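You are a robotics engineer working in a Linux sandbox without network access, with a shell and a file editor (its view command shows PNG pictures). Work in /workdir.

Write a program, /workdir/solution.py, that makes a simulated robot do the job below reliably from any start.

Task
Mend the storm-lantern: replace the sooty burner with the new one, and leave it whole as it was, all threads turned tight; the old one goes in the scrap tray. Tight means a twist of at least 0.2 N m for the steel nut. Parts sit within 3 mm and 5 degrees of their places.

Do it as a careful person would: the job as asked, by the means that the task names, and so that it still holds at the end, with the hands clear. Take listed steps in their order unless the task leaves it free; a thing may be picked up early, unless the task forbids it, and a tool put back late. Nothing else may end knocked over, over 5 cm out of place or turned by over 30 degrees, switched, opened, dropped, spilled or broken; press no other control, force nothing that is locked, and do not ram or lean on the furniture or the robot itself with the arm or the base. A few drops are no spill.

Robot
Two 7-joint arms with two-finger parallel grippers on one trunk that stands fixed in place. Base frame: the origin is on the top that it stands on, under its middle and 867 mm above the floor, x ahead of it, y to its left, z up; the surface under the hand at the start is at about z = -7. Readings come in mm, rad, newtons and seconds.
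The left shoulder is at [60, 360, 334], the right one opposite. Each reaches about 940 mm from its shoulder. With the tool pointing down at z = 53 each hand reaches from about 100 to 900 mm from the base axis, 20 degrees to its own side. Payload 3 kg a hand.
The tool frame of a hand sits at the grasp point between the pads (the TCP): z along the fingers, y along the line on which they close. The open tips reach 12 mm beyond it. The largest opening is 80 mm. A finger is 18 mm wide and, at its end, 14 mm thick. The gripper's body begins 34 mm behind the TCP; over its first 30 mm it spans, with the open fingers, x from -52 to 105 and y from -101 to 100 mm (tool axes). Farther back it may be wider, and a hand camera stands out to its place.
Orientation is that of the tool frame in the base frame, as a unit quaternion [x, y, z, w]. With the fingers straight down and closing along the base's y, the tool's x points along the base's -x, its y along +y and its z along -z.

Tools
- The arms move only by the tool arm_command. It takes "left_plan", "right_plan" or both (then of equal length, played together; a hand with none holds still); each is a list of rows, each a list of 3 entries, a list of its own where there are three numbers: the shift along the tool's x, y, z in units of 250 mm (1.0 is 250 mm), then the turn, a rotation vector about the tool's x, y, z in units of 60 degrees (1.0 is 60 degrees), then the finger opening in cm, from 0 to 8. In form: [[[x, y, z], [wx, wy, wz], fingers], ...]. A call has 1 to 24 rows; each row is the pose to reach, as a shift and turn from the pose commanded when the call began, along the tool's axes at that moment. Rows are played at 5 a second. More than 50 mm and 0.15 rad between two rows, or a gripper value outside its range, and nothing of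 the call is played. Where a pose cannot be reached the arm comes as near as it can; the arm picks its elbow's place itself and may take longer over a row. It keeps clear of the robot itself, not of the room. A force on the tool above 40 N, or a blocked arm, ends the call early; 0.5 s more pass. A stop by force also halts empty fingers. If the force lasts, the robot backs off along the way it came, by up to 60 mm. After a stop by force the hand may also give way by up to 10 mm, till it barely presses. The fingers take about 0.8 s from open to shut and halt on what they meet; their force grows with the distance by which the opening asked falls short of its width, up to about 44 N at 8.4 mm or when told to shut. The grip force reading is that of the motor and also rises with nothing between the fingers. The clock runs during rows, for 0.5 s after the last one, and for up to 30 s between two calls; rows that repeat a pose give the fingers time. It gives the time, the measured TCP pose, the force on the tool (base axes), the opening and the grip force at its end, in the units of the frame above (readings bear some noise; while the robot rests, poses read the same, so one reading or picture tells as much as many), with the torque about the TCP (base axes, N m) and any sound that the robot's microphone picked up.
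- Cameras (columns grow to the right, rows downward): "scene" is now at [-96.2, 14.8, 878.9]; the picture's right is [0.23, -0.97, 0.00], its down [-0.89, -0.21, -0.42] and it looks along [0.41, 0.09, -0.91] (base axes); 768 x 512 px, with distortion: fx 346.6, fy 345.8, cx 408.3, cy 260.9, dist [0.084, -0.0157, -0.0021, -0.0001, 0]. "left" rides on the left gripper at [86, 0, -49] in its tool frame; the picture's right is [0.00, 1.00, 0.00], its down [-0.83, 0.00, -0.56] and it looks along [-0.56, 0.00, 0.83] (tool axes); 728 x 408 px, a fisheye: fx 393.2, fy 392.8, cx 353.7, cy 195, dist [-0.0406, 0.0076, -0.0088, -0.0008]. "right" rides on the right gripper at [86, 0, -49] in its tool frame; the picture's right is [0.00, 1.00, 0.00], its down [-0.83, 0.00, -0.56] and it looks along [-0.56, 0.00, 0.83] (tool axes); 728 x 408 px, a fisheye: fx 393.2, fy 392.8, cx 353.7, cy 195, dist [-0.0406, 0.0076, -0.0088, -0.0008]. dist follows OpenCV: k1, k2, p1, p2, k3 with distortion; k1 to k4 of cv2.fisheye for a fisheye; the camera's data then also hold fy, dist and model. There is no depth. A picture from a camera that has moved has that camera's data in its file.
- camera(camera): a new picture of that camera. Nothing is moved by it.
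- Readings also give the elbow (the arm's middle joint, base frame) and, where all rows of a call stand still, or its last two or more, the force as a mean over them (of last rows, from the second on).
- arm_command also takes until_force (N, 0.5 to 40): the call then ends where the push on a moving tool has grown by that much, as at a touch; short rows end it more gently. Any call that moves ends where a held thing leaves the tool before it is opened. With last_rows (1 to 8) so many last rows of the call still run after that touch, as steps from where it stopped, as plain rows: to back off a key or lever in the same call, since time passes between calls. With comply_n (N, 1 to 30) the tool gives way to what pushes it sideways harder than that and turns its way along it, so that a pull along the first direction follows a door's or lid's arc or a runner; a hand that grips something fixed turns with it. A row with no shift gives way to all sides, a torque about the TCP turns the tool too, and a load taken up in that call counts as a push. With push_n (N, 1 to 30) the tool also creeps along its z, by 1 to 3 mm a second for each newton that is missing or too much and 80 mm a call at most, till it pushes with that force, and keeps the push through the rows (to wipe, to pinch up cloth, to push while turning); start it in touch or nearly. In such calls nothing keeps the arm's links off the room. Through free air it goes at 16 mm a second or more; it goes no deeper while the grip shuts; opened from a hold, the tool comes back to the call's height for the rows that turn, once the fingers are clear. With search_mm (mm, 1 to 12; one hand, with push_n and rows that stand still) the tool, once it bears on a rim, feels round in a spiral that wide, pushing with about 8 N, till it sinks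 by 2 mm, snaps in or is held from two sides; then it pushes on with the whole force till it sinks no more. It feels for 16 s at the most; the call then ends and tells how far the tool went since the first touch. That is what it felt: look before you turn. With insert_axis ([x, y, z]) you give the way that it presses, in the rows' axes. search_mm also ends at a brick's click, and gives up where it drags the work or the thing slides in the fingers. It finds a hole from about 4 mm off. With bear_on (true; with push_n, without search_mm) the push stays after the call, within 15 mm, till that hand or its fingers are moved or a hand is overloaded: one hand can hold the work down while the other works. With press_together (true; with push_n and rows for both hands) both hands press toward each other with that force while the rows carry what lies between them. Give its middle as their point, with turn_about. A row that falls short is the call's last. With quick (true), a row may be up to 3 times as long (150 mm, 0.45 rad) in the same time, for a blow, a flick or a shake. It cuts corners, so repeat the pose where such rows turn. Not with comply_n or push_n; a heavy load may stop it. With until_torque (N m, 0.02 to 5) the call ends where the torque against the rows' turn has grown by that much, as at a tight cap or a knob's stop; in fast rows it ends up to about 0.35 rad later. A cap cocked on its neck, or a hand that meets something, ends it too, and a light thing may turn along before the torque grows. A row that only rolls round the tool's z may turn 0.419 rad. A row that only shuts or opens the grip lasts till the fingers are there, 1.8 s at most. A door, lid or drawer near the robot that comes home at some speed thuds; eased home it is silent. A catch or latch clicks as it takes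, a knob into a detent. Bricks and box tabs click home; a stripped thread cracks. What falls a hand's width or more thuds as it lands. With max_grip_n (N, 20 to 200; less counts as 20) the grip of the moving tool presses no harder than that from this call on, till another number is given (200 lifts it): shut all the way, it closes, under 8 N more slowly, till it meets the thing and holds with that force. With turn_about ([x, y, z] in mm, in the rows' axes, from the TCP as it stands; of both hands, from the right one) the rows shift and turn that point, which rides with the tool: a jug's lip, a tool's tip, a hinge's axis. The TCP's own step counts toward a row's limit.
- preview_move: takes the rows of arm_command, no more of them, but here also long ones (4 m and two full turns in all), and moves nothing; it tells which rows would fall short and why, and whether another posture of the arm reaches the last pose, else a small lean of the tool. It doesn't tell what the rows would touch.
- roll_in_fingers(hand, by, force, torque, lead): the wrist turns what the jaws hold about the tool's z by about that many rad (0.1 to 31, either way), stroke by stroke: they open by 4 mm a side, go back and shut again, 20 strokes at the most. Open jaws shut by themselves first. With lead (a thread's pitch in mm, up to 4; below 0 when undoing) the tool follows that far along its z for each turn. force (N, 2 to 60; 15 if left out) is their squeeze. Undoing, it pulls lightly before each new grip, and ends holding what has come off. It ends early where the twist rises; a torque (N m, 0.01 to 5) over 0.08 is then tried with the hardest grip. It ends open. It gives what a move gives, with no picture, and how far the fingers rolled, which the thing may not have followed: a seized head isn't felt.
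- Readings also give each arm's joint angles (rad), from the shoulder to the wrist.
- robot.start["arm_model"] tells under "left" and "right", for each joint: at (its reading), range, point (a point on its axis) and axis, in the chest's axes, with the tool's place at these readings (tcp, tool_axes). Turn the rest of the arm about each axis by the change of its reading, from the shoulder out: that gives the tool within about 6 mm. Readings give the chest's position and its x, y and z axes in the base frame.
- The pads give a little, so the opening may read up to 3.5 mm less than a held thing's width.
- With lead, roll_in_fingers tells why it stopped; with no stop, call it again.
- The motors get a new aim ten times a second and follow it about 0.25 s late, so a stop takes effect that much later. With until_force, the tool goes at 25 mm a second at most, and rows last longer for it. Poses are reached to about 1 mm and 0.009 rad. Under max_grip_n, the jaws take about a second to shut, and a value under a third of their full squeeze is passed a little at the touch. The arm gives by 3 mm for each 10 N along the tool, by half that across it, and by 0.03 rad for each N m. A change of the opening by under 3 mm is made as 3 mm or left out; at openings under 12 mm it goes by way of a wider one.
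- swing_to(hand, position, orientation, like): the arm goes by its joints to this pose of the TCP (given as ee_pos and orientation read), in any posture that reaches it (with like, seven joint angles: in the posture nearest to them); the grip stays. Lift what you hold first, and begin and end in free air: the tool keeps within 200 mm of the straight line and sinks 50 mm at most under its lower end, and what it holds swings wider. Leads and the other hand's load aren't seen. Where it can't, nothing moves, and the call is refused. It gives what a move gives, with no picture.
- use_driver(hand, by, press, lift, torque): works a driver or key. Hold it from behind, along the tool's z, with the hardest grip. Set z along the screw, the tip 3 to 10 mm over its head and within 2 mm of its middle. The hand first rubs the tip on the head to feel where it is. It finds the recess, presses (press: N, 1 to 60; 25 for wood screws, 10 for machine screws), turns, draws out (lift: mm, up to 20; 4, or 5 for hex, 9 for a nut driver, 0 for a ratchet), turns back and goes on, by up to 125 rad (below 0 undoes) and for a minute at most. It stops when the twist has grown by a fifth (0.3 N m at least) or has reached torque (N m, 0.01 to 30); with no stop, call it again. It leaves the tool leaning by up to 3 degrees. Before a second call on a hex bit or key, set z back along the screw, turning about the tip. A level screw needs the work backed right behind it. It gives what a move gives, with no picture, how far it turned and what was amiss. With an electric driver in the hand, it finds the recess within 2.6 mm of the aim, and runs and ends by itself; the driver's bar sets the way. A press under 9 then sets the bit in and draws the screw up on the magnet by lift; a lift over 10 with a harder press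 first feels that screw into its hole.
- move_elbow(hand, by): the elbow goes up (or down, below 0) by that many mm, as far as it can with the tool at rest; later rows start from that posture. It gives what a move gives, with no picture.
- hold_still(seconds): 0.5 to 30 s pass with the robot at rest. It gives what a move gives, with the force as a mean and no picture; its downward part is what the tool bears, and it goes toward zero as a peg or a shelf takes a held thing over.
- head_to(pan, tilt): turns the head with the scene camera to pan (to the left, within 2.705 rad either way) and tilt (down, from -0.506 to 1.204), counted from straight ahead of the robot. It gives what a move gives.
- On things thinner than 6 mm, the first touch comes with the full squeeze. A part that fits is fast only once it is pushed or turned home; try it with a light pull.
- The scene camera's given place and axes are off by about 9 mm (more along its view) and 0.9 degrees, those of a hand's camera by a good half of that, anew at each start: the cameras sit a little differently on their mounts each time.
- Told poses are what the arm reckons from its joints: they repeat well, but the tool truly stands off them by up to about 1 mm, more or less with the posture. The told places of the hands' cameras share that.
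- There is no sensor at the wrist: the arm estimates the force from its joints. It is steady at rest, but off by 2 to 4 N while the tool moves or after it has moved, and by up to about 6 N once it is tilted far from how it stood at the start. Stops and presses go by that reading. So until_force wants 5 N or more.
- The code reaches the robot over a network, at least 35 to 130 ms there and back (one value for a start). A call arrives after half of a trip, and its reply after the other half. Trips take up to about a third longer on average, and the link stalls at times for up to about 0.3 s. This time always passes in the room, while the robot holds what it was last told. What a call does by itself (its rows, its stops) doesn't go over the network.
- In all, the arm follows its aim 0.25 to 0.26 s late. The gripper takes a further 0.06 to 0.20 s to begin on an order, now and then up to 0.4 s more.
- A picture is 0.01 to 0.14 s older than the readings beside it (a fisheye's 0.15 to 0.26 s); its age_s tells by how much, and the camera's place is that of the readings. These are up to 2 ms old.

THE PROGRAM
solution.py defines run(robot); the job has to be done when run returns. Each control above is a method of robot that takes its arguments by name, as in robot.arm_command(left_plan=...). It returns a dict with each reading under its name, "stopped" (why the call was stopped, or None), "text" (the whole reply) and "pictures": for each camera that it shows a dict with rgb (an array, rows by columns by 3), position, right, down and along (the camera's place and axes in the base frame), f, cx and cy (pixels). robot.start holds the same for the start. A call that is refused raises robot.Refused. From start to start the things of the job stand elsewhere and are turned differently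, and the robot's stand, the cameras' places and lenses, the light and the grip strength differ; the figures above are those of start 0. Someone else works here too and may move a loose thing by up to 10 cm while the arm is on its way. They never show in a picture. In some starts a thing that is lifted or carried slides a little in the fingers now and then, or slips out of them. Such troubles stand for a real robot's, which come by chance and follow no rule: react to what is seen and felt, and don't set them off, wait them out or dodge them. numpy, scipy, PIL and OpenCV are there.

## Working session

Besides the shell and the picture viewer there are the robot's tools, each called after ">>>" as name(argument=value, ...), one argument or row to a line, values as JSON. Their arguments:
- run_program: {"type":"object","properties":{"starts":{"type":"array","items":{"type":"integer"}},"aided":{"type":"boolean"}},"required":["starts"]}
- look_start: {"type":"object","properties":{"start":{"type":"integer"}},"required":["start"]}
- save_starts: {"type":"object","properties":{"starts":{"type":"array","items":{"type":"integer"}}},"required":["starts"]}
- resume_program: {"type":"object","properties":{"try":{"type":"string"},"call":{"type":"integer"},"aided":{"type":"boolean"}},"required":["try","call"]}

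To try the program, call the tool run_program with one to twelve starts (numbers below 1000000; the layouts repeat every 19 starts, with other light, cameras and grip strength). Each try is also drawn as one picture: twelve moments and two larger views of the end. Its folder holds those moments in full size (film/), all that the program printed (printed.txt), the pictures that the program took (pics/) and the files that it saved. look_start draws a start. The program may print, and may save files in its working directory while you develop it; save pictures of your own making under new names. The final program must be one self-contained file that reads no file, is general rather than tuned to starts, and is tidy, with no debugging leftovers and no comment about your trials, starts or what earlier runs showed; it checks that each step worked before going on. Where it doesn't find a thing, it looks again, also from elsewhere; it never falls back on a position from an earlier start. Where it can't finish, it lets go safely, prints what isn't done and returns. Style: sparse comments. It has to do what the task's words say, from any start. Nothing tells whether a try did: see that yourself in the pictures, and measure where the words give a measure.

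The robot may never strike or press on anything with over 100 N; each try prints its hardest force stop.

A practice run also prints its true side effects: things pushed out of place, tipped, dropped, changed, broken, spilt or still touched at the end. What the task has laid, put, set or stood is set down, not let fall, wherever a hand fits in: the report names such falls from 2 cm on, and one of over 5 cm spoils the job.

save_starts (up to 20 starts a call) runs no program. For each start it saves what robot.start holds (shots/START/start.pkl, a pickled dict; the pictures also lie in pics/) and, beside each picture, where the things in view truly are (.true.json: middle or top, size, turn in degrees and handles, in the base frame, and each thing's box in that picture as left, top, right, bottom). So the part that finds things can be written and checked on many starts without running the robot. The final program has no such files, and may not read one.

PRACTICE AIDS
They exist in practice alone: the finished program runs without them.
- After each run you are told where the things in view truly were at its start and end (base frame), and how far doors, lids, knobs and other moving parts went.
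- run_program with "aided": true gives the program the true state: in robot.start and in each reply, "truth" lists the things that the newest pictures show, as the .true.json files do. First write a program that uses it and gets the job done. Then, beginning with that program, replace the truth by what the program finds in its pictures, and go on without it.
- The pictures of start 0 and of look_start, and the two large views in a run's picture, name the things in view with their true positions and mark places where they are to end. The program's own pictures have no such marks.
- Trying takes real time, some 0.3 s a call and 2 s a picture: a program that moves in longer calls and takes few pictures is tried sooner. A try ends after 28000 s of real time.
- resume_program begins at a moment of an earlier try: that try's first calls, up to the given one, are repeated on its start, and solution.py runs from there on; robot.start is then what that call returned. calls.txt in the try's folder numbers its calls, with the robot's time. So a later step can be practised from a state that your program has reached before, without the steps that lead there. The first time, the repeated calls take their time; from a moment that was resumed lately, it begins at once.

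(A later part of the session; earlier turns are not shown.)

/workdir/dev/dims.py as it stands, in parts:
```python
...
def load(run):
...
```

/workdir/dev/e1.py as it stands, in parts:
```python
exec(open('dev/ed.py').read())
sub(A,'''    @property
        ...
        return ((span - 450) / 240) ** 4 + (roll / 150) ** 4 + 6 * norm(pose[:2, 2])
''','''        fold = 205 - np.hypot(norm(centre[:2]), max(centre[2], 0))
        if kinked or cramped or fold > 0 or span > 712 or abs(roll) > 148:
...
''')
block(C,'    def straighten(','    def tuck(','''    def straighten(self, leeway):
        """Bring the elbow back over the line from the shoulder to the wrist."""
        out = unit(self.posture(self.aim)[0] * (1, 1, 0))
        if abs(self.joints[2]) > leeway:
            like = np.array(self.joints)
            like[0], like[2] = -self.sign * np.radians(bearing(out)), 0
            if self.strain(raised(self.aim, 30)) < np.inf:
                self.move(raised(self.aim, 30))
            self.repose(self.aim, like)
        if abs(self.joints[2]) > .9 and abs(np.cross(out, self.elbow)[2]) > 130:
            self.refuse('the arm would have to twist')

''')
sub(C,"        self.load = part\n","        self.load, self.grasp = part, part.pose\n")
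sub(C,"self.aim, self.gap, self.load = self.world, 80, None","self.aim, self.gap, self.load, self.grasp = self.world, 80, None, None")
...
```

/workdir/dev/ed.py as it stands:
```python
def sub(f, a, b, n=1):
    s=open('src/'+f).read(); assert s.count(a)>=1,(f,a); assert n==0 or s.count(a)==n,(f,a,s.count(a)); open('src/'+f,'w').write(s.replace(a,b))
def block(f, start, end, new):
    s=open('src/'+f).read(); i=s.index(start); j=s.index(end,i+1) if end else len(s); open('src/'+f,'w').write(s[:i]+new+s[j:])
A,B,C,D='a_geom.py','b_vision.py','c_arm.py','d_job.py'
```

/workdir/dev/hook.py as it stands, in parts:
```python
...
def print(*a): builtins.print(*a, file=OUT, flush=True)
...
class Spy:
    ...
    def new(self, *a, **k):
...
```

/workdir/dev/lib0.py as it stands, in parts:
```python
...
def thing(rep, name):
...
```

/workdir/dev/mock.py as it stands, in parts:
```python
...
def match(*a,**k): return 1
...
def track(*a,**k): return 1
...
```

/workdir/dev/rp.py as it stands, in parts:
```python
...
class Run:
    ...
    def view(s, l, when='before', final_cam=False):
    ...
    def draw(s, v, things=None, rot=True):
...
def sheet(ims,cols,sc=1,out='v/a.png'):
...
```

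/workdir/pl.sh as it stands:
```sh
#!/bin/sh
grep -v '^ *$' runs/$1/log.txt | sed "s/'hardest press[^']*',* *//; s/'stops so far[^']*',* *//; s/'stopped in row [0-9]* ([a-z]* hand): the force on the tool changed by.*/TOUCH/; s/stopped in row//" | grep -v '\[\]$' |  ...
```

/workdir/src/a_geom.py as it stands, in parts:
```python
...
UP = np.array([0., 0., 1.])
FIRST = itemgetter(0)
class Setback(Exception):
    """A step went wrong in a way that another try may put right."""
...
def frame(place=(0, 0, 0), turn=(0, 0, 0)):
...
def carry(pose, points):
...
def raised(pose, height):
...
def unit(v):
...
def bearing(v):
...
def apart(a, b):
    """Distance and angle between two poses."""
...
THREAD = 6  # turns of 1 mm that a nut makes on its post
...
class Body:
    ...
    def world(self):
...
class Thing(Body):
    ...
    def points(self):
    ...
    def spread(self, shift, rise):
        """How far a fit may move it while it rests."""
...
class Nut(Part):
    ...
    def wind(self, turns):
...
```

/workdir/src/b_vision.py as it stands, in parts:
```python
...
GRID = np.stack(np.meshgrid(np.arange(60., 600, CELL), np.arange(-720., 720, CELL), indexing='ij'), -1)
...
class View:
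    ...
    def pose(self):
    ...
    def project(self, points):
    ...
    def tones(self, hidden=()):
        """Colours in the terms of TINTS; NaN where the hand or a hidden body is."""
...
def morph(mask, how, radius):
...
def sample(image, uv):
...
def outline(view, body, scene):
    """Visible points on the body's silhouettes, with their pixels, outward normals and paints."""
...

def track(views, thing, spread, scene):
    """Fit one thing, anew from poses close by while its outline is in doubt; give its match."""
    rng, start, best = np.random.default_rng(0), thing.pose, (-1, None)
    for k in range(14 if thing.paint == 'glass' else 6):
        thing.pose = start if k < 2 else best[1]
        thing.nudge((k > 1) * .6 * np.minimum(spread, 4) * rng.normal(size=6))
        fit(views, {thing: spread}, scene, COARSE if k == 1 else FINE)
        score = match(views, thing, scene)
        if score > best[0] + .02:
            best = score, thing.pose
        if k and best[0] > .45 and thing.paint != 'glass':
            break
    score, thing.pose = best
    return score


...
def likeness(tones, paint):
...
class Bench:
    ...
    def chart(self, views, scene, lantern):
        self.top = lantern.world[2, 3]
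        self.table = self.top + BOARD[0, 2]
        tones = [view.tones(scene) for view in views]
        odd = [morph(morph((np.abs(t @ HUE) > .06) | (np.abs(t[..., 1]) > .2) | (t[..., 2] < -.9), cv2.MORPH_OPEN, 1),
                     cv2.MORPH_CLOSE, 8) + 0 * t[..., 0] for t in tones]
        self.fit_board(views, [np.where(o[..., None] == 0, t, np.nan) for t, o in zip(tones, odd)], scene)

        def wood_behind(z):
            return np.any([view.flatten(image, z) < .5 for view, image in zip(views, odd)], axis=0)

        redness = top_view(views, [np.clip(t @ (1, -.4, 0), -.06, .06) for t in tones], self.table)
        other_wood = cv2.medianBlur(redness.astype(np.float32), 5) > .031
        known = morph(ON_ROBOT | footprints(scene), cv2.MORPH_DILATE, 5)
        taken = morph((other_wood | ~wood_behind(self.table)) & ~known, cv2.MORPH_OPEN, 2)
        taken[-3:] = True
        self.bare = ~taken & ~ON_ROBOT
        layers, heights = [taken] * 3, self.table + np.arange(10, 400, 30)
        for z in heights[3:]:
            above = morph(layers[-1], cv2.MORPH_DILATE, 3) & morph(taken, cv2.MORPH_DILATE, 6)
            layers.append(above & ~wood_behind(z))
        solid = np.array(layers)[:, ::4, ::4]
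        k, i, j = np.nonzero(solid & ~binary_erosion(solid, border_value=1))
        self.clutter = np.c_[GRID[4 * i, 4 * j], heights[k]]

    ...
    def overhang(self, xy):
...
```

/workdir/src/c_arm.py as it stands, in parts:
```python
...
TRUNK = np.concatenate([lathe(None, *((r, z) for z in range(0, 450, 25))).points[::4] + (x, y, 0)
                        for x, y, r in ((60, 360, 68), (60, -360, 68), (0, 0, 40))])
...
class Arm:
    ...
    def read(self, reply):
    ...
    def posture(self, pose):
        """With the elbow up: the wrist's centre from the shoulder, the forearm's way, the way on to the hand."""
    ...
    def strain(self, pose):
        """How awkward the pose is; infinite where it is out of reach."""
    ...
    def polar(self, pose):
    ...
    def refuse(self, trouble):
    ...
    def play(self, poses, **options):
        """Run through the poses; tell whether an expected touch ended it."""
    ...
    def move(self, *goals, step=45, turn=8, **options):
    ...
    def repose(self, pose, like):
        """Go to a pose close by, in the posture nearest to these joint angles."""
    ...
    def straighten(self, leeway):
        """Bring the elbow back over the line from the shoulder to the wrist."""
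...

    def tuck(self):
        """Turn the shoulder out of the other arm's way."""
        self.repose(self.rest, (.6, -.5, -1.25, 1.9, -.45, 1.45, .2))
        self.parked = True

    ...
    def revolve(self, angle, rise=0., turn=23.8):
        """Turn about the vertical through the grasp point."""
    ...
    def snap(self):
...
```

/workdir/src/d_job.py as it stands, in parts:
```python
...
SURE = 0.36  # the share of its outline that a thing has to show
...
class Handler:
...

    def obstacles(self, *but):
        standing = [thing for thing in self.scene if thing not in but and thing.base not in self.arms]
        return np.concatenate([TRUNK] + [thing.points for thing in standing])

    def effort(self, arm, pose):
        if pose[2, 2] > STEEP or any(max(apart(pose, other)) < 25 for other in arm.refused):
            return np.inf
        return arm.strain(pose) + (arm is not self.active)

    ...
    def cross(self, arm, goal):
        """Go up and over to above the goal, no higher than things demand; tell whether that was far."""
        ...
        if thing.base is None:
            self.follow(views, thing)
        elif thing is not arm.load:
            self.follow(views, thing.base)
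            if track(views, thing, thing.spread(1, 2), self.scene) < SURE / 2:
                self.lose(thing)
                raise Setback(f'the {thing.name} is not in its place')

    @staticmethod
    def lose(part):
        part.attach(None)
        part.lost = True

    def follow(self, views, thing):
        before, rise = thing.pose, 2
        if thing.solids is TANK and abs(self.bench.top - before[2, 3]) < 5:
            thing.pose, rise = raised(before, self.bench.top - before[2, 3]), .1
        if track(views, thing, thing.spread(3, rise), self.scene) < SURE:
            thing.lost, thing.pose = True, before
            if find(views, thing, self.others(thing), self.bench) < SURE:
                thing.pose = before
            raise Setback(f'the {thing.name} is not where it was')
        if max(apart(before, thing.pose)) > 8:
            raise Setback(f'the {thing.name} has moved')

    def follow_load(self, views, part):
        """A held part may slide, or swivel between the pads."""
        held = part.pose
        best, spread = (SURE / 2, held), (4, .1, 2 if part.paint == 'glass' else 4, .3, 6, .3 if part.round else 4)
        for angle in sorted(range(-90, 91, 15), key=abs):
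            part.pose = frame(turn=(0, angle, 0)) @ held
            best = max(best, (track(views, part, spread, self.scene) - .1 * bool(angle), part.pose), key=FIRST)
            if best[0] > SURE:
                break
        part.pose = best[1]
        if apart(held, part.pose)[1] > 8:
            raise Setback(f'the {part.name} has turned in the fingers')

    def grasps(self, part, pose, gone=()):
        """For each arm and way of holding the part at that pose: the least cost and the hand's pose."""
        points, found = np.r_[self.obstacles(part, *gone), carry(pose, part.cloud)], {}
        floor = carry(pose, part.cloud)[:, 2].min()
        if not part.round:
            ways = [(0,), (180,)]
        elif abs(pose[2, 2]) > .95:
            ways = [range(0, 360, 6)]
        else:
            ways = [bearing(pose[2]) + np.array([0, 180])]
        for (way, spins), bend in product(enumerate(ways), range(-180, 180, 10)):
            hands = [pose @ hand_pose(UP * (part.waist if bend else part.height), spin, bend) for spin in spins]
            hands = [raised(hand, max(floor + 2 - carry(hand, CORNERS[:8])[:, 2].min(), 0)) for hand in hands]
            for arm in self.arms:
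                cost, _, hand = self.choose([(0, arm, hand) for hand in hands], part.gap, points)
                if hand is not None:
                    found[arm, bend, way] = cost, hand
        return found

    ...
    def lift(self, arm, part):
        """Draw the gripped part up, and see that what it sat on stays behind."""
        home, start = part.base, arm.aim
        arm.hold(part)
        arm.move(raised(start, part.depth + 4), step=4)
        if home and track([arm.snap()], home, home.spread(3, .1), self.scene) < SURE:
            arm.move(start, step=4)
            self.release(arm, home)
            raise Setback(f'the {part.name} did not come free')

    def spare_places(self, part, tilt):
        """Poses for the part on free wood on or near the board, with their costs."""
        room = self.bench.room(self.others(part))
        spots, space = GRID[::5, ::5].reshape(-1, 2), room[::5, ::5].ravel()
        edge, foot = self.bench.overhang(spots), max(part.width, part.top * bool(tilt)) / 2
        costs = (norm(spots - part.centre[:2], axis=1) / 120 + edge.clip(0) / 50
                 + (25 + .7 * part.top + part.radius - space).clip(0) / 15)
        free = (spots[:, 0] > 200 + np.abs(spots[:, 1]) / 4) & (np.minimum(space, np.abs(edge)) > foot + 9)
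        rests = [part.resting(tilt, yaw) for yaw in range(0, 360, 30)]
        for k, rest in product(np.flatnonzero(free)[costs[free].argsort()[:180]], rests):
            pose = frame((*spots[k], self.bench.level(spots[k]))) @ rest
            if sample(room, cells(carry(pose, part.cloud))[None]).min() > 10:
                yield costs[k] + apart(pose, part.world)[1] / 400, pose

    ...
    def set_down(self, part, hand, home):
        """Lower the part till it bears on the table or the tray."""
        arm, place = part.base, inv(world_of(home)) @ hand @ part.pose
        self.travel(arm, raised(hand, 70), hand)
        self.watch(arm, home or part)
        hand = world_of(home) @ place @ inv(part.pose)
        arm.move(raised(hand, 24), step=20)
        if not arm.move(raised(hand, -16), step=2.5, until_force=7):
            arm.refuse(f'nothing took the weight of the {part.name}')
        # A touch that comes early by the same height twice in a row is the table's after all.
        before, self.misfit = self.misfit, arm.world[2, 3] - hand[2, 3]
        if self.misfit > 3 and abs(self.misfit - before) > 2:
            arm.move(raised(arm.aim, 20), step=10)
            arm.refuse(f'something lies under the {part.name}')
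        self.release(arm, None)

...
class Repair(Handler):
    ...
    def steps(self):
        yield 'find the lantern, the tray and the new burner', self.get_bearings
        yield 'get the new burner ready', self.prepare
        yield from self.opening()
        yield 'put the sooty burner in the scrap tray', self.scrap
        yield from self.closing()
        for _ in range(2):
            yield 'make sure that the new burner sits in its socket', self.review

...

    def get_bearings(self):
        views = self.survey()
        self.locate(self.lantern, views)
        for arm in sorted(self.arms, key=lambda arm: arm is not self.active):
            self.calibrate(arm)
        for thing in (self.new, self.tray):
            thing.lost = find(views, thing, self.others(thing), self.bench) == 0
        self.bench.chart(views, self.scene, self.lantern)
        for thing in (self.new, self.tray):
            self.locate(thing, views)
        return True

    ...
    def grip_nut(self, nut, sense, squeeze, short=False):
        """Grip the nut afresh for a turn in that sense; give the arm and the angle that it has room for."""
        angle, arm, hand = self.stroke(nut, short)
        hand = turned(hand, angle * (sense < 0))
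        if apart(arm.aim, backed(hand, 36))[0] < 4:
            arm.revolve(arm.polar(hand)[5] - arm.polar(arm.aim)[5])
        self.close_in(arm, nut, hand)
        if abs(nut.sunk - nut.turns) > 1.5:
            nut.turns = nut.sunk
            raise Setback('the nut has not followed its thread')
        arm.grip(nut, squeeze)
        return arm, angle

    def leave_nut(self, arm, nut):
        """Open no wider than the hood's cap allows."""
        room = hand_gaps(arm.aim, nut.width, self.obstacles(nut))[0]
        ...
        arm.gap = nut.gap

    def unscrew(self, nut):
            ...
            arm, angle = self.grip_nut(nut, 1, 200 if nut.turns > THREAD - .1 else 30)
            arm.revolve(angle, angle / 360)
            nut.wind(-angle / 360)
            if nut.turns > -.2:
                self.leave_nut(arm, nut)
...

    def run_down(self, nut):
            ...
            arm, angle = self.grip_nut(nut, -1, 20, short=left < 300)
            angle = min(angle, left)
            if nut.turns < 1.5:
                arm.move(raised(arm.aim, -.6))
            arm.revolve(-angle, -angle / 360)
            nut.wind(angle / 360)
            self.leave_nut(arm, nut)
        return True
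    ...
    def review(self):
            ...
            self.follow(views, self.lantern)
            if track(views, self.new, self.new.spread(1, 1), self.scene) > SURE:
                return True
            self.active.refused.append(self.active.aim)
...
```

```bash
cd /workdir && python3 - <<'EOF'
exec(open('dev/rp.py').read())
ims=[]
for s in (39,43,44,45):
    r=Run(f'019_start{s}'); v=r.view(r.pics[-1]); j=r.job
    track([v],j.lantern,j.lantern.spread(3,.1),j.scene); j.new.pose=j.new.seat; sc=track([v],j.new,j.new.spread(1,1),j.scene); print(s,sc,j.new.pose[:3,3],len(outline(v,j.new,j.scene)[0]))
    c=np.array([728,408])-v.project(j.new.centre); box=(int(c[0]-60),int(c[1]-50),int(c[0]+60),int(c[1]+70))
    ims+=[Image.fromarray(v.lens['rgb']).rotate(180).crop(box),r.draw(v,[j.new]).crop(box)]
sheet(ims,4,3)
EOF
```

```text
39 0.41894022389196134 [-1.2 -0.  38.3] 29
43 0.38632388689568625 [-1.  -1.  38.6] 32
44 0.4730000443717442 [-1.3  0.3 38.3] 44
45 0.4228149328685997 [-0.7  1.  38.4] 46
```

View /workdir/v/a.png

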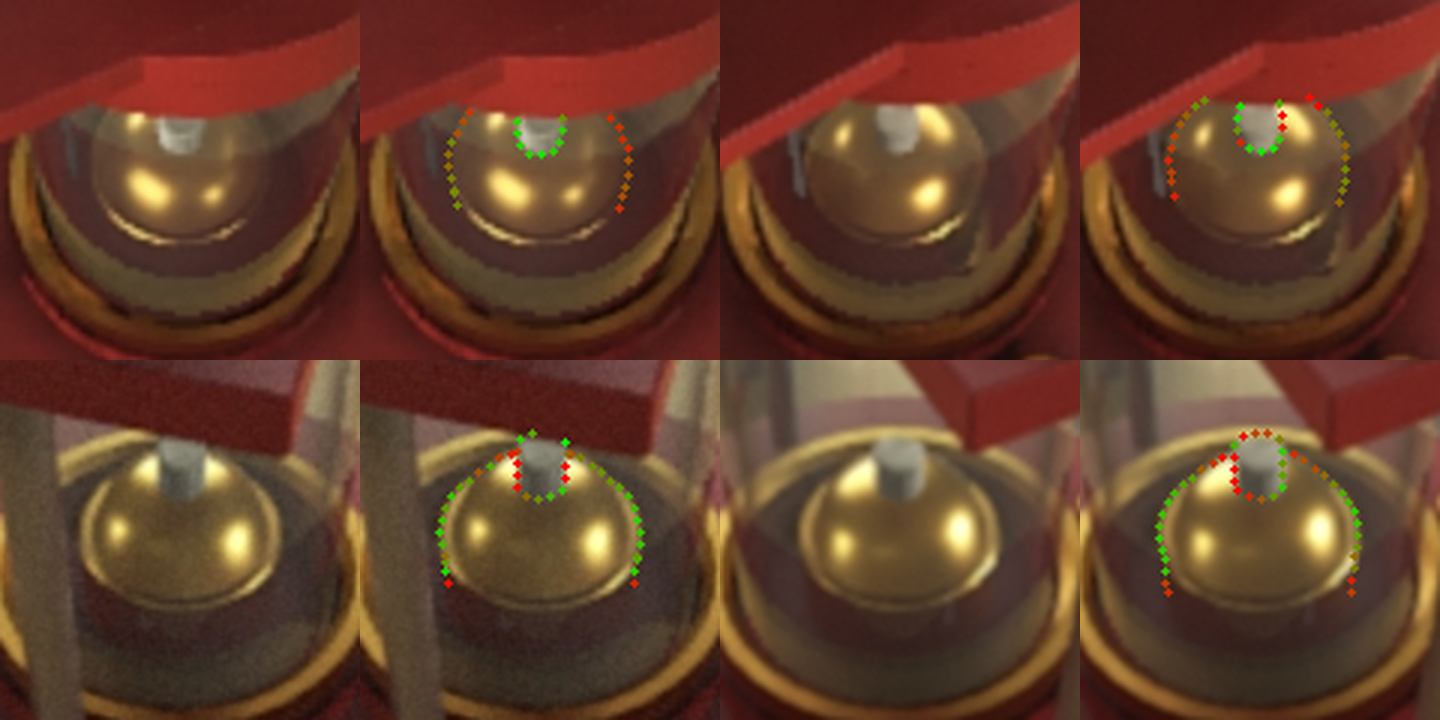

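```bash
cd /workdir && python3 - <<'EOF'
exec(open('dev/rp.py').read())
np.set_printoptions(precision=2)
def test(r,l):
    v=r.view(l); j=r.job; j.sooty.lost=True; j.new.lost=False; j.new.base=j.lantern; j.new.pose=j.new.seat
    if j.lantern.pose is None: return
    if track([v],j.lantern,j.lantern.spread(3,.1),j.scene)<.4: return
    P,uv,nm,pt=outline(v,j.new,j.scene)
    if (pt=='white').sum()<6: return
    sc=track([v],j.new,j.new.spread(1,1),j.scene); t=v.tones(); w=v.project(carry(j.new.world,[[(0,0,41)]]))
    tr=[(x['centre'],x.get('tilt')) for x in l['truth'] if x['name']=='new burner']
    print(l['n'],'s%.2f'%sc,len(uv),sample(t,w)[0,0],'like %.2f'%sample(likeness(t,'steel'),w)[0,0],tr)
for s in (38,39,40,41,42,43,44,45,46,48,49):
    r=Run(f'019_start{s}'); test(r,r.pics[-1])
for n in ('017_start19','018_start19'):
    r=Run(n); print(n)
    for l in r.pics[-40:]: test(r,l)
for n in (19,25,28):
    r=Run(f'016_start{n}'); print(n)
    for l in r.pics[-45:]: test(r,l)
EOF
```

```text
788 s0.42 52 [-0.2  -0.22  0.24] like 0.64 [([242.0, 146.0, 68.0], 0)]
754 s0.42 45 [-0.19 -0.2   0.1 ] like 0.60 [([249.0, -27.0, 69.0], 0)]
693 s0.44 49 [-0.2  -0.23  0.31] like 0.66 [([238.0, -164.0, 64.0], 0)]
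747 s0.44 49 [-0.19 -0.22  0.32] like 0.61 [([279.0, 104.0, 66.0], 0)]
936 s0.47 63 [-0.22 -0.24  0.34] like 0.65 [([217.0, 192.0, 69.0], 0)]
778 s0.39 54 [-0.2  -0.21  0.25] like 0.59 [([257.0, 29.0, 64.0], 0)]
745 s0.47 66 [-0.18 -0.2  -0.24] like 0.54 [([294.0, -80.0, 65.0], 0)]
752 s0.42 68 [-0.18 -0.18 -0.21] like 0.47 [([220.0, -184.0, 62.0], 0)]
742 s0.46 47 [-0.09 -0.2   0.12] like 0.28 [([275.0, 39.0, 66.0], 0)]
722 s0.46 47 [-0.18 -0.19  0.21] like 0.52 [([239.0, -117.0, 65.0], 0)]
813 s0.43 47 [-0.19 -0.22  0.19] like 0.69 [([257.0, 55.0, 69.0], 0)]Traceback (most recent call last):
  File "<stdin>", line 15, in <module>
  File "<string>", line 7, in __init__
FileNotFoundError: [Errno 2] No such file or directory: 'runs/017_start19/log.pkl'
```

```bash
cd /workdir && ls runs/017_start19 runs/018_start19 runs/018_start19/pics | head -40; cat > dev/t12.py <<'EOF'
exec(open('dev/rp.py').read())
np.set_printoptions(precision=2)
ims=[]
def test(r,l):
    v=r.view(l); j=r.job; j.sooty.lost=True; j.new.lost=False; j.new.base=j.lantern; j.new.pose=j.new.seat
    if j.lantern.pose is None: return
    P,uv,nm,pt=outline(v,j.new,j.scene)
    if (pt=='white').sum()<6: return
    if track([v],j.lantern,j.lantern.spread(3,.1),j.scene)<.4: return
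    sc=track([v],j.new,j.new.spread(1,1),j.scene); t=v.tones(); w=v.project(carry(j.new.world,[[(0,0,41)]]))
    tr=[(x['centre'],x.get('tilt')) for x in l['truth'] if x['name']=='new burner']
    print(l['n'],'s%.2f'%sc,len(uv),sample(t,w)[0,0],'like %.2f'%sample(likeness(t,'steel'),w)[0,0],tr)
for n in (19,25,28):
    r=Run(f'016_start{n}'); print(n)
    for l in r.pics[-55:]: test(r,l)
EOF
python3 dev/t12.py | head -40
```

```text
runs/017_start19:
calls.txt
film
film.png
printed.txt
solution.py

runs/018_start19:
calls.txt
film
film.png
printed.txt
solution.py
19
713 s0.18 61 [ 0.03  0.21 -0.22] like 0.00 [([242.0, 141.0, 64.0], 113)]
715 s0.16 80 [ 0.01  0.1  -0.34] like 0.00 [([242.0, 141.0, 64.0], 113)]
717 s0.15 80 [ 0.01  0.04 -0.34] like 0.00 [([242.0, 141.0, 64.0], 113)]
719 s0.13 76 [-0.    0.03 -0.32] like 0.00 [([242.0, 141.0, 64.0], 113)]
721 s0.11 74 [-0.    0.01 -0.29] like 0.00 [([242.0, 141.0, 64.0], 113)]
723 s0.14 72 [-0.01 -0.01 -0.26] like 0.00 [([242.0, 141.0, 64.0], 113)]
725 s0.18 69 [ 0.   -0.02 -0.27] like 0.00 [([242.0, 141.0, 64.0], 113)]
727 s0.19 68 [ 0.04 -0.02 -0.27] like 0.00 [([242.0, 141.0, 64.0], 113)]
729 s0.20 68 [ 0.04 -0.08 -0.28] like 0.00 [([242.0, 141.0, 64.0], 113)]
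731 s0.13 66 [ 0.04 -0.08 -0.24] like 0.00 [([242.0, 141.0, 64.0], 113)]
733 s0.13 65 [ 0.05 -0.09 -0.25] like 0.00 [([242.0, 142.0, 64.0], 113)]
735 s0.11 65 [ 0.02 -0.04 -0.2 ] like 0.00 [([242.0, 142.0, 64.0], 113)]
737 s0.15 61 [ 0.02 -0.06 -0.21] like 0.00 [([242.0, 142.0, 64.0], 113)]
739 s0.10 65 [ 0.02 -0.06 -0.19] like 0.00 [([242.0, 142.0, 64.0], 113)]
741 s0.06 51 [ 0.02 -0.07 -0.21] like 0.01 [([243.0, 142.0, 64.0], 113)]
743 s0.12 52 [ 0.03 -0.11 -0.26] like 0.01 [([243.0, 142.0, 64.0], 113)]
747 s0.10 49 [-0.   -0.14 -0.25] like 0.03 [([243.0, 142.0, 64.0], 113)]
749 s0.05 45 [ 0.01 -0.15 -0.21] like 0.02 [([243.0, 142.0, 64.0], 113)]
751 s0.12 54 [ 0.   -0.12 -0.23] like 0.02 [([243.0, 142.0, 64.0], 113)]
753 s0.09 64 [ 0.02 -0.09 -0.23] like 0.01 [([243.0, 142.0, 64.0], 113)]
755 s0.12 64 [ 0.01 -0.08 -0.2 ] like 0.01 [([243.0, 142.0, 64.0], 113)]
757 s0.12 64 [ 0.02 -0.08 -0.19] like 0.01 [([244.0, 142.0, 64.0], 113)]
759 s0.14 67 [-0.01 -0.07 -0.16] like 0.01 [([244.0, 142.0, 64.0], 113)]
763 s0.12 49 [-0.02 -0.03 -0.11] like 0.01 [([244.0, 142.0, 64.0], 113)]
779 s0.34 49 [-0.12  0.08  0.44] like 0.00 [([245.0, 142.0, 64.0], 113)]
781 s0.26 47 [-0.12  0.1   0.42] like 0.00 [([245.0, 142.0, 64.0], 113)]
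783 s0.28 64 [-0.1   0.13  0.35] like 0.00 [([245.0, 142.0, 64.0], 113)]
785 s0.23 59 [-0.11  0.12  0.42] like 0.00 [([245.0, 142.0, 64.0], 113)]
787 s0.22 65 [-0.05  0.18  0.17] like 0.00 [([245.0, 142.0, 64.0], 113)]
789 s0.19 65 [-0.08  0.17  0.31] like 0.00 [([245.0, 142.0, 64.0], 113)]
791 s0.19 67 [-0.06  0.22  0.21] like 0.00 [([245.0, 142.0, 64.0], 113)]
793 s0.27 65 [-0.06  0.25  0.21] like 0.00 [([245.0, 142.0, 64.0], 113)]
795 s0.29 69 [-0.03  0.27  0.07] like 0.00 [([245.0, 142.0, 64.0], 113)]
797 s0.32 68 [-0.02  0.25 -0.05] like 0.00 [([244.0, 142.0, 64.0], 113)]
799 s0.26 70 [-0.02  0.26 -0.03] like 0.00 [([244.0, 142.0, 64.0], 113)]
801 s0.23 73 [-0.01  0.2  -0.15] like 0.00 [([244.0, 142.0, 64.0], 113)]
803 s0.23 75 [-0.02  0.18 -0.2 ] like 0.00 [([244.0, 142.0, 64.0], 113)]
807 s0.28 53 [-0.04  0.28  0.16] like 0.00 [([244.0, 142.0, 64.0], 113)]
25ls: cannot access 'runs/018_start19/pics': No such file or directory
```

```bash
cd /workdir && python3 - <<'EOF'
exec(open('dev/rp.py').read())
np.set_printoptions(precision=2, suppress=True, linewidth=200)
for s,ts in ((40,[446.8]),(42,[333.4]),(44,[458.3,470.4]),(48,[497.2])):
    r=Run(f'019_start{s}'); C=[l for l in r.log if l['kind']=='call']
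    for t in ts:
        k=min(range(len(C)),key=lambda i:abs(C[i]['rep']['clock']-t))
        for l in C[k-2:k+2]:
            a=r.job.arms[l['side']=='right']; a.read(l['rep']); c,f,o=a.posture(a.world); ax=a.world[:3,2]
            print(s,l['n'],l['side'][0],a.world[:3,3].round(),'yaw %.0f'%a.polar(a.world)[5],'q',np.array(a.joints),'elb',np.round(l['rep'][l['side']+'_elbow']),'strain %.1f'%a.strain(a.world))
        print()
print(pickle.load(open('shots/1/start.pkl','rb'))['arm_model']['left']['range'])
EOF
./pl.sh 019_start42 200 | grep -B2 -A1 -E 'out of reach, |not followed'
```

```text
40 252 l [ 201. -207.  245.] yaw 27 q [ 2.48  0.58 -1.28  2.    0.65  1.05  1.37] elb [-45. 179. 585.] strain inf
40 253 l [380. 100. 245.] yaw -150 q [ 2.73  0.58 -2.05  2.58  0.64  0.96 -2.41] elb [-40. 236. 619.] strain 0.1
40 254 l [380. 100. 275.] yaw -150 q [ 2.7   0.69 -2.07  2.54  0.69  1.1  -2.47] elb [-64. 221. 602.] strain 0.1
40 256 l [380.  80.  78.] yaw -180 q [ 1.89  0.46 -1.02  2.57  0.9   0.5  -3.06] elb [ 71. 169. 599.] strain 0.2

42 187 r [209. 245. 266.] yaw 269 q [ 0.23  0.88  1.41  1.8  -0.91  1.31 -2.83] elb [ 288. -224.  525.] strain inf
42 188 r [299. -21. 266.] yaw 180 q [-0.98  0.75  1.99  2.53 -0.76  1.12 -1.6 ] elb [ 229. -477.  588.] strain 0.2
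42 189 r [300. -20. 296.] yaw 180 q [-1.    0.79  2.06  2.49 -0.73  1.2  -1.61] elb [ 228. -485.  585.] strain 0.1
42 191 r [299. -20.  94.] yaw 150 q [-0.37  0.44  1.18  2.61 -0.89  0.53 -1.04] elb [ 240. -349.  606.] strain 0.1

44 255 l [ 289. -136.  346.] yaw 38 q [ 2.59  0.7  -1.72  2.    0.72  1.33  1.3 ] elb [-64. 188. 582.] strain inf
44 256 l [379. 199. 345.] yaw 60 q [ 2.52  1.02 -2.26  2.56  0.72  1.43  0.87] elb [-100.  169.  545.] strain 0.7
44 257 l [379. 199. 376.] yaw 60 q [ 2.51  1.02 -2.31  2.5   0.68  1.5   0.88] elb [-99. 169. 546.] strain 0.6
44 259 l [381. 164. 348.] yaw -127 q [ 2.57  0.97 -2.23  2.51  0.72  1.41 -2.29] elb [-99. 179. 555.] strain 0.1

44 259 l [381. 164. 348.] yaw -127 q [ 2.57  0.97 -2.23  2.51  0.72  1.41 -2.29] elb [-99. 179. 555.] strain 0.1
44 260 l [380. 161. 345.] yaw -150 q [ 2.57  0.97 -2.22  2.51  0.73  1.41 -2.69] elb [-99. 179. 555.] strain 0.1
44 261 l [380. 160. 375.] yaw -150 q [ 2.56  0.97 -2.27  2.45  0.69  1.48 -2.68] elb [-98. 181. 557.] strain 0.1
44 263 l [380. 160.  78.] yaw -180 q [ 2.03  0.55 -1.24  2.68  1.14  0.58 -3.37] elb [ 48. 157. 589.] strain 0.6

48 283 l [ 244. -172.  346.] yaw -24 q [ 2.62  0.66 -1.64  1.95  0.69  1.32  0.34] elb [-64. 195. 587.] strain 0.1
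48 284 l [439.  79. 346.] yaw 60 q [ 2.34  0.85 -1.96  2.24  0.78  1.38  1.08] elb [-36. 151. 566.] strain 0.8
48 285 l [439.  80. 376.] yaw 60 q [ 2.34  0.84 -2.01  2.19  0.75  1.45  1.09] elb [-35. 155. 570.] strain 0.8
48 287 l [379.  99. 206.] yaw 60 q [ 2.47  0.9  -1.77  2.57  1.02  1.11  1.  ] elb [-76. 148. 542.] strain 1.0

[[-2.86234, 2.86234], [-1.72788, 1.72788], [-2.86234, 2.86234], [0.10472, 3.03687], [-2.86234, 2.86234], [-0.57596, 3.12414], [-3.64774, 2.07694]]
1099.2 watch #651 l lantern [222 192 100] err [-0.3 0. 0.1] yaw -77 e-0.5 s0.59 | nut [234 138 186] err [0.1 0.1 1.2] s0.68 rel [-55.3 -0.5 187.8]
1106.7 grip #656 l [233.9 138. 194.2] off [-0.3 -0.1 -1.] yaw 51 lean 0 w 26.6 gf 21.2 f [-2.3 -0.6 1.2] elb 616 nut [234 139 187] err [0.1 -0.9 0.2]
1111.7 #658 left [234.5 137.1 193.3] f [-0.6, -0.3, -1.9] ['left hand out of reach, approached as far as the arm can: row 13 (row 13: joint 4, 7 at its end (1 is at the s']
1111.7 turn -296 w 26.6 tz -0.11 [(100, -78), (180, -180), (186, -91)]
--
1120.7 watch #665 l lantern [222 191 100] err [-0.4 0.2 0.1] yaw -78 e0.1 s0.64 | nut [234 138 186] err [-0.3 -0.1 -0.3] s0.67 rel [-54.7 -0.6 186.3]
1127.5 grip #670 l [233.9 137.7 193.6] off [0.2 -0.2 -0.1] yaw -17 lean 0 w 25.8 gf 20.6 f [-1.8 -0.3 0.3] elb 617 nut [234 138 186] err [-0.3 -0.1 -0.3]
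1131.1 #672 left [234. 137.4 192.9] f [-3.1, 2.6, 2.9] ['left hand out of reach, approached as far as the arm can: row 10 (row 10: joint 4, 7 at its end (1 is at the s']
1131.1 turn -228 w 25.8 tz -0.04 [(100, -78), (181, -180), (185, 44)]
--
1160.2 swing r [1.6 -0.1 -0.3 2.1 -0. 1.1 -3.3] [233 137 359] 
1162.0 watch #685 r lantern [222 191 100] err [-1.2 1.2 0.1] yaw -78 e0.5 s0.77 | nut [234 138 185] err [-0.9 0.1 -0.4] s0.75 rel [-55.5 -0.4 185.2]
Trying again: the nut has not followed its thread
1168.5 watch #691 r lantern [222 191 100] err [-0.6 1.3 0.1] yaw -78 e0.5 s0.78 | nut [234 138 185] err [-0.3 0. -0.6] s0.76 rel [-55.6 -0.4 185.]
```

```bash
cd /workdir && cp -r src dev/src_019 && cat > /tmp/e.py <<'EOF'
exec(open('dev/ed.py').read())
# start: draw back
sub(C, "    def tuck(self):", '''    def draw_back(self):
        """Go straight back and up, away from the tall things at the far side of the table."""
        shift = np.array([min(380 - self.aim[0, 3], 0), 0, max(450 - self.aim[2, 3], 0)])
        self.play([frame(shift * k / 12) @ self.aim for k in range(1, 13)])

    def tuck(self):''')
sub(D, "        yield 'find the lantern, the tray", "        yield 'draw the hands back', self.draw_back\n        yield 'find the lantern, the tray")
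sub(D, "    def get_bearings(self):", '''    def draw_back(self):
        for arm in self.arms:
            arm.draw_back()
        return True

    def get_bearings(self):''')
block(C, "    def straighten(self, leeway):", "    def draw_back(", '''    def straighten(self, leeway):
        """Bring the elbow back over the line from the shoulder to the wrist."""
        out = unit(self.posture(self.aim)[0] * (1, 1, 0))
        if abs(self.joints[2]) > leeway:
            if self.strain(raised(self.aim, 30)) < np.inf:
                self.move(raised(self.aim, 30))
            for stages in range(int(abs(self.joints[2]) / .9) + 1, 0, -1):
                like = np.array(self.joints)
                like[[0, 2]] += ((-self.sign * np.radians(bearing(out)), 0) - like[[0, 2]]) / stages
                self.repose(self.aim, like)
        if abs(self.joints[2]) > .9 and abs(np.cross(out, self.elbow)[2]) > 130:
            self.refuse('the arm would have to twist')

''')
sub(C, "fold = 205 - np.hypot", "fold = 209 - np.hypot")
block(D, "    def obstacles(self", "    def effort(", '''    def obstacles(self, *but):
        """Points on the robot and on things; as hands come from above, the space under a thing counts too."""
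        clouds = [thing.points for thing in self.scene if thing not in but and thing.base not in self.arms]
        return np.concatenate([TRUNK] + [points[::1 + 2 * bool(drop)] - UP * drop for points in clouds
                                         for drop in np.arange(0, max(points[:, 2].min() - 30, 1), 40)])

''')
sub(B, "def track(views,", '''def in_sight(views, thing, scene):
    return sum(len(outline(view, thing, scene)[0]) for view in views) > 40


def track(views,''')
sub(D, '''        before, rise = thing.pose, 2
''', '''        if not in_sight(views, thing, self.scene):
            return
        before, rise = thing.pose, 2
''')
sub(D, '''        if home and track([arm.snap()], home, home.spread(3, .1), self.scene) < SURE:
''', '''        views = [arm.snap()] if home else []
        if in_sight(views, home, self.scene) and track(views, home, home.spread(3, .1), self.scene) < SURE:
''')
block(D, "    def follow_load(", "    def grasps(", '''    def follow_load(self, views, part):
        """A held part may slide down, or swivel between the pads."""
        held, down = part.pose, -part.base.world[2, :3] * (1, 0, 1)
        best, spread = (SURE / 2, held), (4, .1, 2 if part.paint == 'glass' else 4, .3, 6, .3 if part.round else 4)
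        for angle in sorted(range(-90, 91, 15), key=abs):
            for slide in (0, 4, 8):
                part.pose = frame(down * slide, (0, angle, 0)) @ held
                score = track(views, part, spread, self.scene) - slide / 150 - (apart(held, part.pose)[1] > 8) / 7
                best = max(best, (score, part.pose), key=FIRST)
            if best[0] > SURE:
                break
        part.pose = best[1]
        if apart(held, part.pose)[1] > 8:
            raise Setback(f'the {part.name} has turned in the fingers')

''')
sub(B, '''        layers, heights = [taken] * 3, self.table + np.arange(10, 400, 30)
        for z in heights[3:]:
            above = morph(layers[-1], cv2.MORPH_DILATE, 3) & morph(taken, cv2.MORPH_DILATE, 6)
            layers.append(above & ~wood_behind(z))
        solid = np.array(layers)[:, ::4, ::4]
''', '''        beyond, heights = self.overhang(GRID), self.table + np.arange(10, 400, 30)
        layers = [taken, taken, taken & (beyond > 0)]
        for z in heights[3:]:
            above = morph(layers[-1], cv2.MORPH_DILATE, 3) & morph(taken, cv2.MORPH_DILATE, 6)
            layers.append(above & ~wood_behind(z))
        solid = np.array(layers)[:, ::4, ::4]
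        solid[heights < 220] |= ((np.abs(beyond - 170) < 12) & (GRID[..., 0] > 300))[::4, ::4]  # glass shows no colour
''')
sub(D, "edge.clip(0) / 50\n", "(edge.clip(0) / 50) ** 1.5\n")
sub(D, '''            if track(views, self.new, self.new.spread(1, 1), self.scene) > SURE:
''', '''            score = track(views, self.new, self.new.spread(1, 1), self.scene)
            wick = views[0].project(carry(self.new.world, [[self.new.solids[-1].middle - UP]]))
            if score + sample(likeness(views[0].tones(), 'steel'), wick).item() / 2 > .42:
''')
sub(D, "step=2.5, until_force=7", "step=1.8, until_force=7")
sub(D, '''        if abs(nut.sunk - nut.turns) > 1.5:
            nut.turns = nut.sunk
''', '''        if not -1 < nut.turns - nut.sunk < 1.8:
            nut.turns = min(nut.sunk + .6, THREAD)
''')
sub(D, "    def leave_nut(self", '''    @staticmethod
    def turn_nut(arm, nut, angle):
        yaw = arm.polar(arm.world)[5]
        try:
            arm.revolve(angle, angle / 360)
        finally:
            nut.wind((yaw - arm.polar(arm.world)[5]) / 360)

    def leave_nut(self''')
sub(D, '''            arm.revolve(angle, angle / 360)
            nut.wind(-angle / 360)
''', '''            self.turn_nut(arm, nut, angle)
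''')
sub(D, '''            angle = min(angle, left)
''', '')
sub(D, '''            arm.revolve(-angle, -angle / 360)
            nut.wind(angle / 360)
''', '''            self.turn_nut(arm, nut, -min(angle, left))
''')
EOF
python3 /tmp/e.py; cat > dev/t13.py <<'EOF'
exec(open('dev/rp.py').read())
NAMES = {'hood': ('red lantern hood', 21.5), 'nut': ('steel nut', 7.5), 'chimney': ('glass chimney', 55), 'sooty burner': ('sooty burner', 23), 'new burner': ('new burner', 23)}
res={}
for s in sys.argv[1:]:
    r=Run(s); j=r.job
    for l in r.pics:
        if 'after' not in l: continue
        v=r.view(l); p=r.arm.load
        if p is None or p.tilt>20: continue
        n,h=NAMES[p.name]; c=carry(p.world,UP*h); T=min((x for x in l['truth'] if x['name']==n),key=lambda x:norm(c-x['centre']),default=None)
        if T is None: continue
        P=p.pose
        for up in (0,7):
            p.pose=frame(r.arm.world[2,:3]*up)@P
            try: j.follow_load([v],p)
            except Setback: pass
            e=carry(p.world,UP*h)-T['centre']; res.setdefault((p.name,up),[]).append((norm(e[:2]),abs(e[2]),abs(p.tilt-T.get('tilt',0))))
            if norm(e)>2.6: print(s,l['n'],p.name,up,e,'%.0f/%d'%(p.tilt,T.get('tilt',0)),'s%.2f'%match([v],p,j.scene))
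for k,a in res.items(): print(k,len(a),np.mean(a,0),np.max(a,0))
EOF
export OMP_NUM_THREADS=1; (python3 dev/t13.py 019_start{38,39,40,41,42} > /tmp/a.txt 2>&1 & python3 dev/t13.py 019_start{43,44,45,46,48,49} > /tmp/b.txt 2>&1; wait); cat /tmp/a.txt /tmp/b.txt | head -70
```

```text
019_start38 391 chimney 7 [ 0.1 -0.3  9.1] 0/0 s0.47
019_start39 308 chimney 7 [0.5 0.6 8.1] 1/0 s0.47
019_start39 384 chimney 7 [ 0.5 -1.1  5. ] 1/0 s0.54
019_start40 304 chimney 7 [ 0.1 -0.7  8.5] 1/0 s0.47
019_start40 368 chimney 7 [-1.   1.6  3.4] 1/0 s0.46
019_start40 370 chimney 7 [-0.8  1.   6.2] 2/1 s0.47
019_start41 336 chimney 7 [-0.6 -0.9  8. ] 0/0 s0.56
019_start41 414 chimney 7 [ 0.9 -0.5  6.5] 2/0 s0.52
019_start41 416 chimney 7 [-0.  -0.2  6.7] 1/0 s0.49
019_start42 317 nut 7 [ 2.7  1.8 10.2] 108/2 s0.47
019_start42 385 chimney 7 [-0.3  0.5  7.1] 0/0 s0.64
019_start42 454 chimney 7 [-0.9 -0.5  2.9] 1/0 s0.72
019_start42 456 chimney 7 [ 0.1 -0.   3.4] 1/0 s0.65
('new burner', 0) 13 [0.9 0.9 0.6] [1.7 1.5 1.5]
('new burner', 7) 13 [0.7 0.8 0.6] [1.4 1.4 1.6]
('nut', 0) 36 [0.5 0.3 0.4] [1.3 0.7 1. ]
('nut', 7) 36 [0.6 0.6 3.4] [  3.2  10.2 105.7]
('hood', 0) 15 [0.6 0.3 0.3] [1.2 0.9 0.6]
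('hood', 7) 15 [0.6 0.3 0.4] [1.2 0.9 0.6]
('chimney', 0) 15 [0.7 0.6 0.4] [1.6 1.8 0.9]
('chimney', 7) 15 [0.9 5.1 0.7] [1.9 9.1 1.7]
('sooty burner', 0) 5 [0.4 0.3 0.9] [0.6 0.5 1.3]
('sooty burner', 7) 5 [0.3 0.2 0.8] [0.6 0.5 1.2]
019_start44 268 nut 7 [-1.   0.1  9.6] 1/0 s0.83
019_start44 317 chimney 7 [0.5 0.1 7.8] 1/0 s0.61
019_start44 387 chimney 7 [0.3 0.6 5.4] 2/0 s0.57
019_start44 435 nut 7 [-0.6 -0.9 10.2] 1/0 s0.84
019_start44 437 nut 7 [-0.4 -0.9  9.9] 1/0 s0.85
019_start45 181 nut 7 [ 1.1  0.5 10. ] 1/0 s0.78
019_start45 399 chimney 7 [0.9 1.4 6.8] 1/1 s0.45
019_start45 444 nut 7 [ 0.6 -1.5  8.8] 2/0 s0.80
019_start45 446 nut 7 [ 0.3 -0.8  9.5] 2/0 s0.83
019_start45 568 nut 7 [ 0.2 -1.   9.6] 1/0 s0.82
019_start45 570 nut 7 [-0.2 -1.  10.4] 2/2 s0.83
019_start46 97 new burner 7 [ 0.1 -0.5  2.8] 1/0 s0.62
019_start46 338 chimney 7 [0.  0.1 7.8] 0/0 s0.61
019_start46 411 chimney 7 [-0.5  0.4  3.9] 2/0 s0.56
019_start46 413 chimney 7 [0.5 0.6 4.3] 2/1 s0.54
019_start46 461 nut 7 [-0.5 -1.2  9.9] 2/0 s0.83
019_start46 463 nut 7 [-0.4 -1.1 10.3] 2/1 s0.83
019_start48 403 chimney 7 [1.1 1.2 3.2] 1/0 s0.45
('new burner', 0) 17 [0.7 0.9 0.7] [1.2 2.1 1.6]
('new burner', 7) 17 [0.7 0.8 0.8] [1.3 2.8 1.3]
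('nut', 0) 40 [0.7 0.4 0.5] [1.9 1.2 1.7]
('nut', 7) 40 [0.8 2.8 0.6] [ 1.7 10.4  1.8]
('hood', 0) 18 [0.5 0.4 0.4] [1.  1.4 1. ]
('hood', 7) 18 [0.5 0.5 0.4] [1.  1.6 1.3]
('chimney', 0) 18 [0.6 0.5 0.4] [1.5 1.8 1. ]
('chimney', 7) 18 [0.8 2.7 0.6] [1.6 7.8 2.2]
('sooty burner', 0) 6 [0.8 0.6 1. ] [1.3 1.2 1.6]
('sooty burner', 7) 6 [0.9 1.  0.9] [1.2 2.2 1.5]
```

```bash
cd /workdir && cat > /tmp/e.py <<'EOF'
exec(open('dev/ed.py').read())
sub(B, '''    return sum(len(outline(view, thing, scene)[0]) for view in views) > 40
''', '''    """How many points of the thing's outline nothing hides."""
    return sum(len(outline(view, thing, scene)[0]) for view in views)
''')
sub(D, "if not in_sight(views, thing, self.scene):", "if in_sight(views, thing, self.scene) < 40:")
sub(D, "if in_sight(views, home, self.scene) and", "if in_sight(views, home, self.scene) > 40 and")
sub(D, '''                score = track(views, part, spread, self.scene) - slide / 150 - (apart(held, part.pose)[1] > 8) / 7
                best = max(best, (score, part.pose), key=FIRST)
''', '''                score = track(views, part, spread, self.scene) * min(in_sight(views, part, self.scene) / 90, 1)
                best = max(best, (score - slide / 150 - (apart(held, part.pose)[1] > 8) / 9, part.pose), key=FIRST)
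''')
s=open('dev/t13.py').read().replace("abs(p.tilt-T.get('tilt',0))))","abs(p.tilt-T.get('tilt',0)),-in_sight([v],p,j.scene)))").replace("p.tilt>20","p.tilt>20 or p.name in ('chimney','hood')")
open('dev/t13.py','w').write(s)
EOF
python3 /tmp/e.py; export OMP_NUM_THREADS=1; (python3 dev/t13.py 019_start{38,39,40,41,42} > /tmp/a.txt 2>&1 & python3 dev/t13.py 019_start{43,44,45,46,48,49} > /tmp/b.txt 2>&1; wait); cat /tmp/a.txt /tmp/b.txt | head -40; python3 - <<'EOF'
exec(open('dev/rp.py').read())
r=Run('019_start42'); j=r.job; P=None
for n in (293,297,303,309,315,317,322,328):
    v=r.view(n); p=r.arm.load
    if P is not None: p.pose=P
    try: j.follow_load([v],p)
    except Setback as e: print(e)
    P=p.pose; c=carry(p.world,UP*7.5); T=min((x for x in v.l['truth'] if x['name']=='steel nut'),key=lambda x:norm(c-x['centre'])); print(n,c-T['centre'],'%.0f'%p.tilt,T['tilt'],'%.2f'%match([v],p,j.scene))
EOF
```

```text
019_start42 317 nut 7 [ 2.7  1.8 10.2] 108/2 s0.47
('new burner', 0) 13 [   0.9    0.9    0.6 -102.1] [  1.7   1.5   1.5 -90. ]
('new burner', 7) 13 [   0.7    0.8    0.6 -102.8] [  1.4   1.4   1.6 -88. ]
('nut', 0) 36 [   0.5    0.3    0.4 -125.8] [   1.3    0.7    1.  -106. ]
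('nut', 7) 36 [   0.6    0.6    3.4 -125.8] [   3.2   10.2  105.7 -106. ]
('sooty burner', 0) 5 [  0.4   0.3   0.9 -89.4] [  0.6   0.5   1.3 -86. ]
('sooty burner', 7) 5 [  0.3   0.2   0.8 -89.8] [  0.6   0.5   1.2 -86. ]
019_start46 97 new burner 7 [ 0.1 -0.5  2.8] 1/0 s0.62
('new burner', 0) 17 [  0.7   0.9   0.7 -99.9] [  1.2   2.1   1.6 -65. ]
('new burner', 7) 17 [  0.7   0.8   0.8 -99.9] [  1.3   2.8   1.3 -65. ]
('nut', 0) 40 [   0.7    0.4    0.5 -112. ] [  1.9   1.2   1.7 -73. ]
('nut', 7) 40 [   0.7    0.4    0.5 -111.5] [  1.7   1.1   1.7 -72. ]
('sooty burner', 0) 6 [  0.8   0.6   1.  -91. ] [  1.3   1.2   1.6 -84. ]
('sooty burner', 7) 6 [  0.9   1.    0.9 -91.2] [  1.2   2.2   1.5 -83. ]
293 [-0.1  0.3 -0.3] 1 1 0.72
297 [ 0.1  0.4 -0.5] 3 3 0.70
303 [-0.1  0.6 -0.3] 4 4 0.68
309 [ 0.   0.7 -0.1] 3 3 0.70
315 [-0.   0.7 -0.7] 3 3 0.77
317 [ 0.1  0.3 -0.4] 2 2 0.74
322 [-0.1  0.5 -0.4] 47 46 0.84
328 [ 0.7  0.9 -0.6] 44 44 0.82
```

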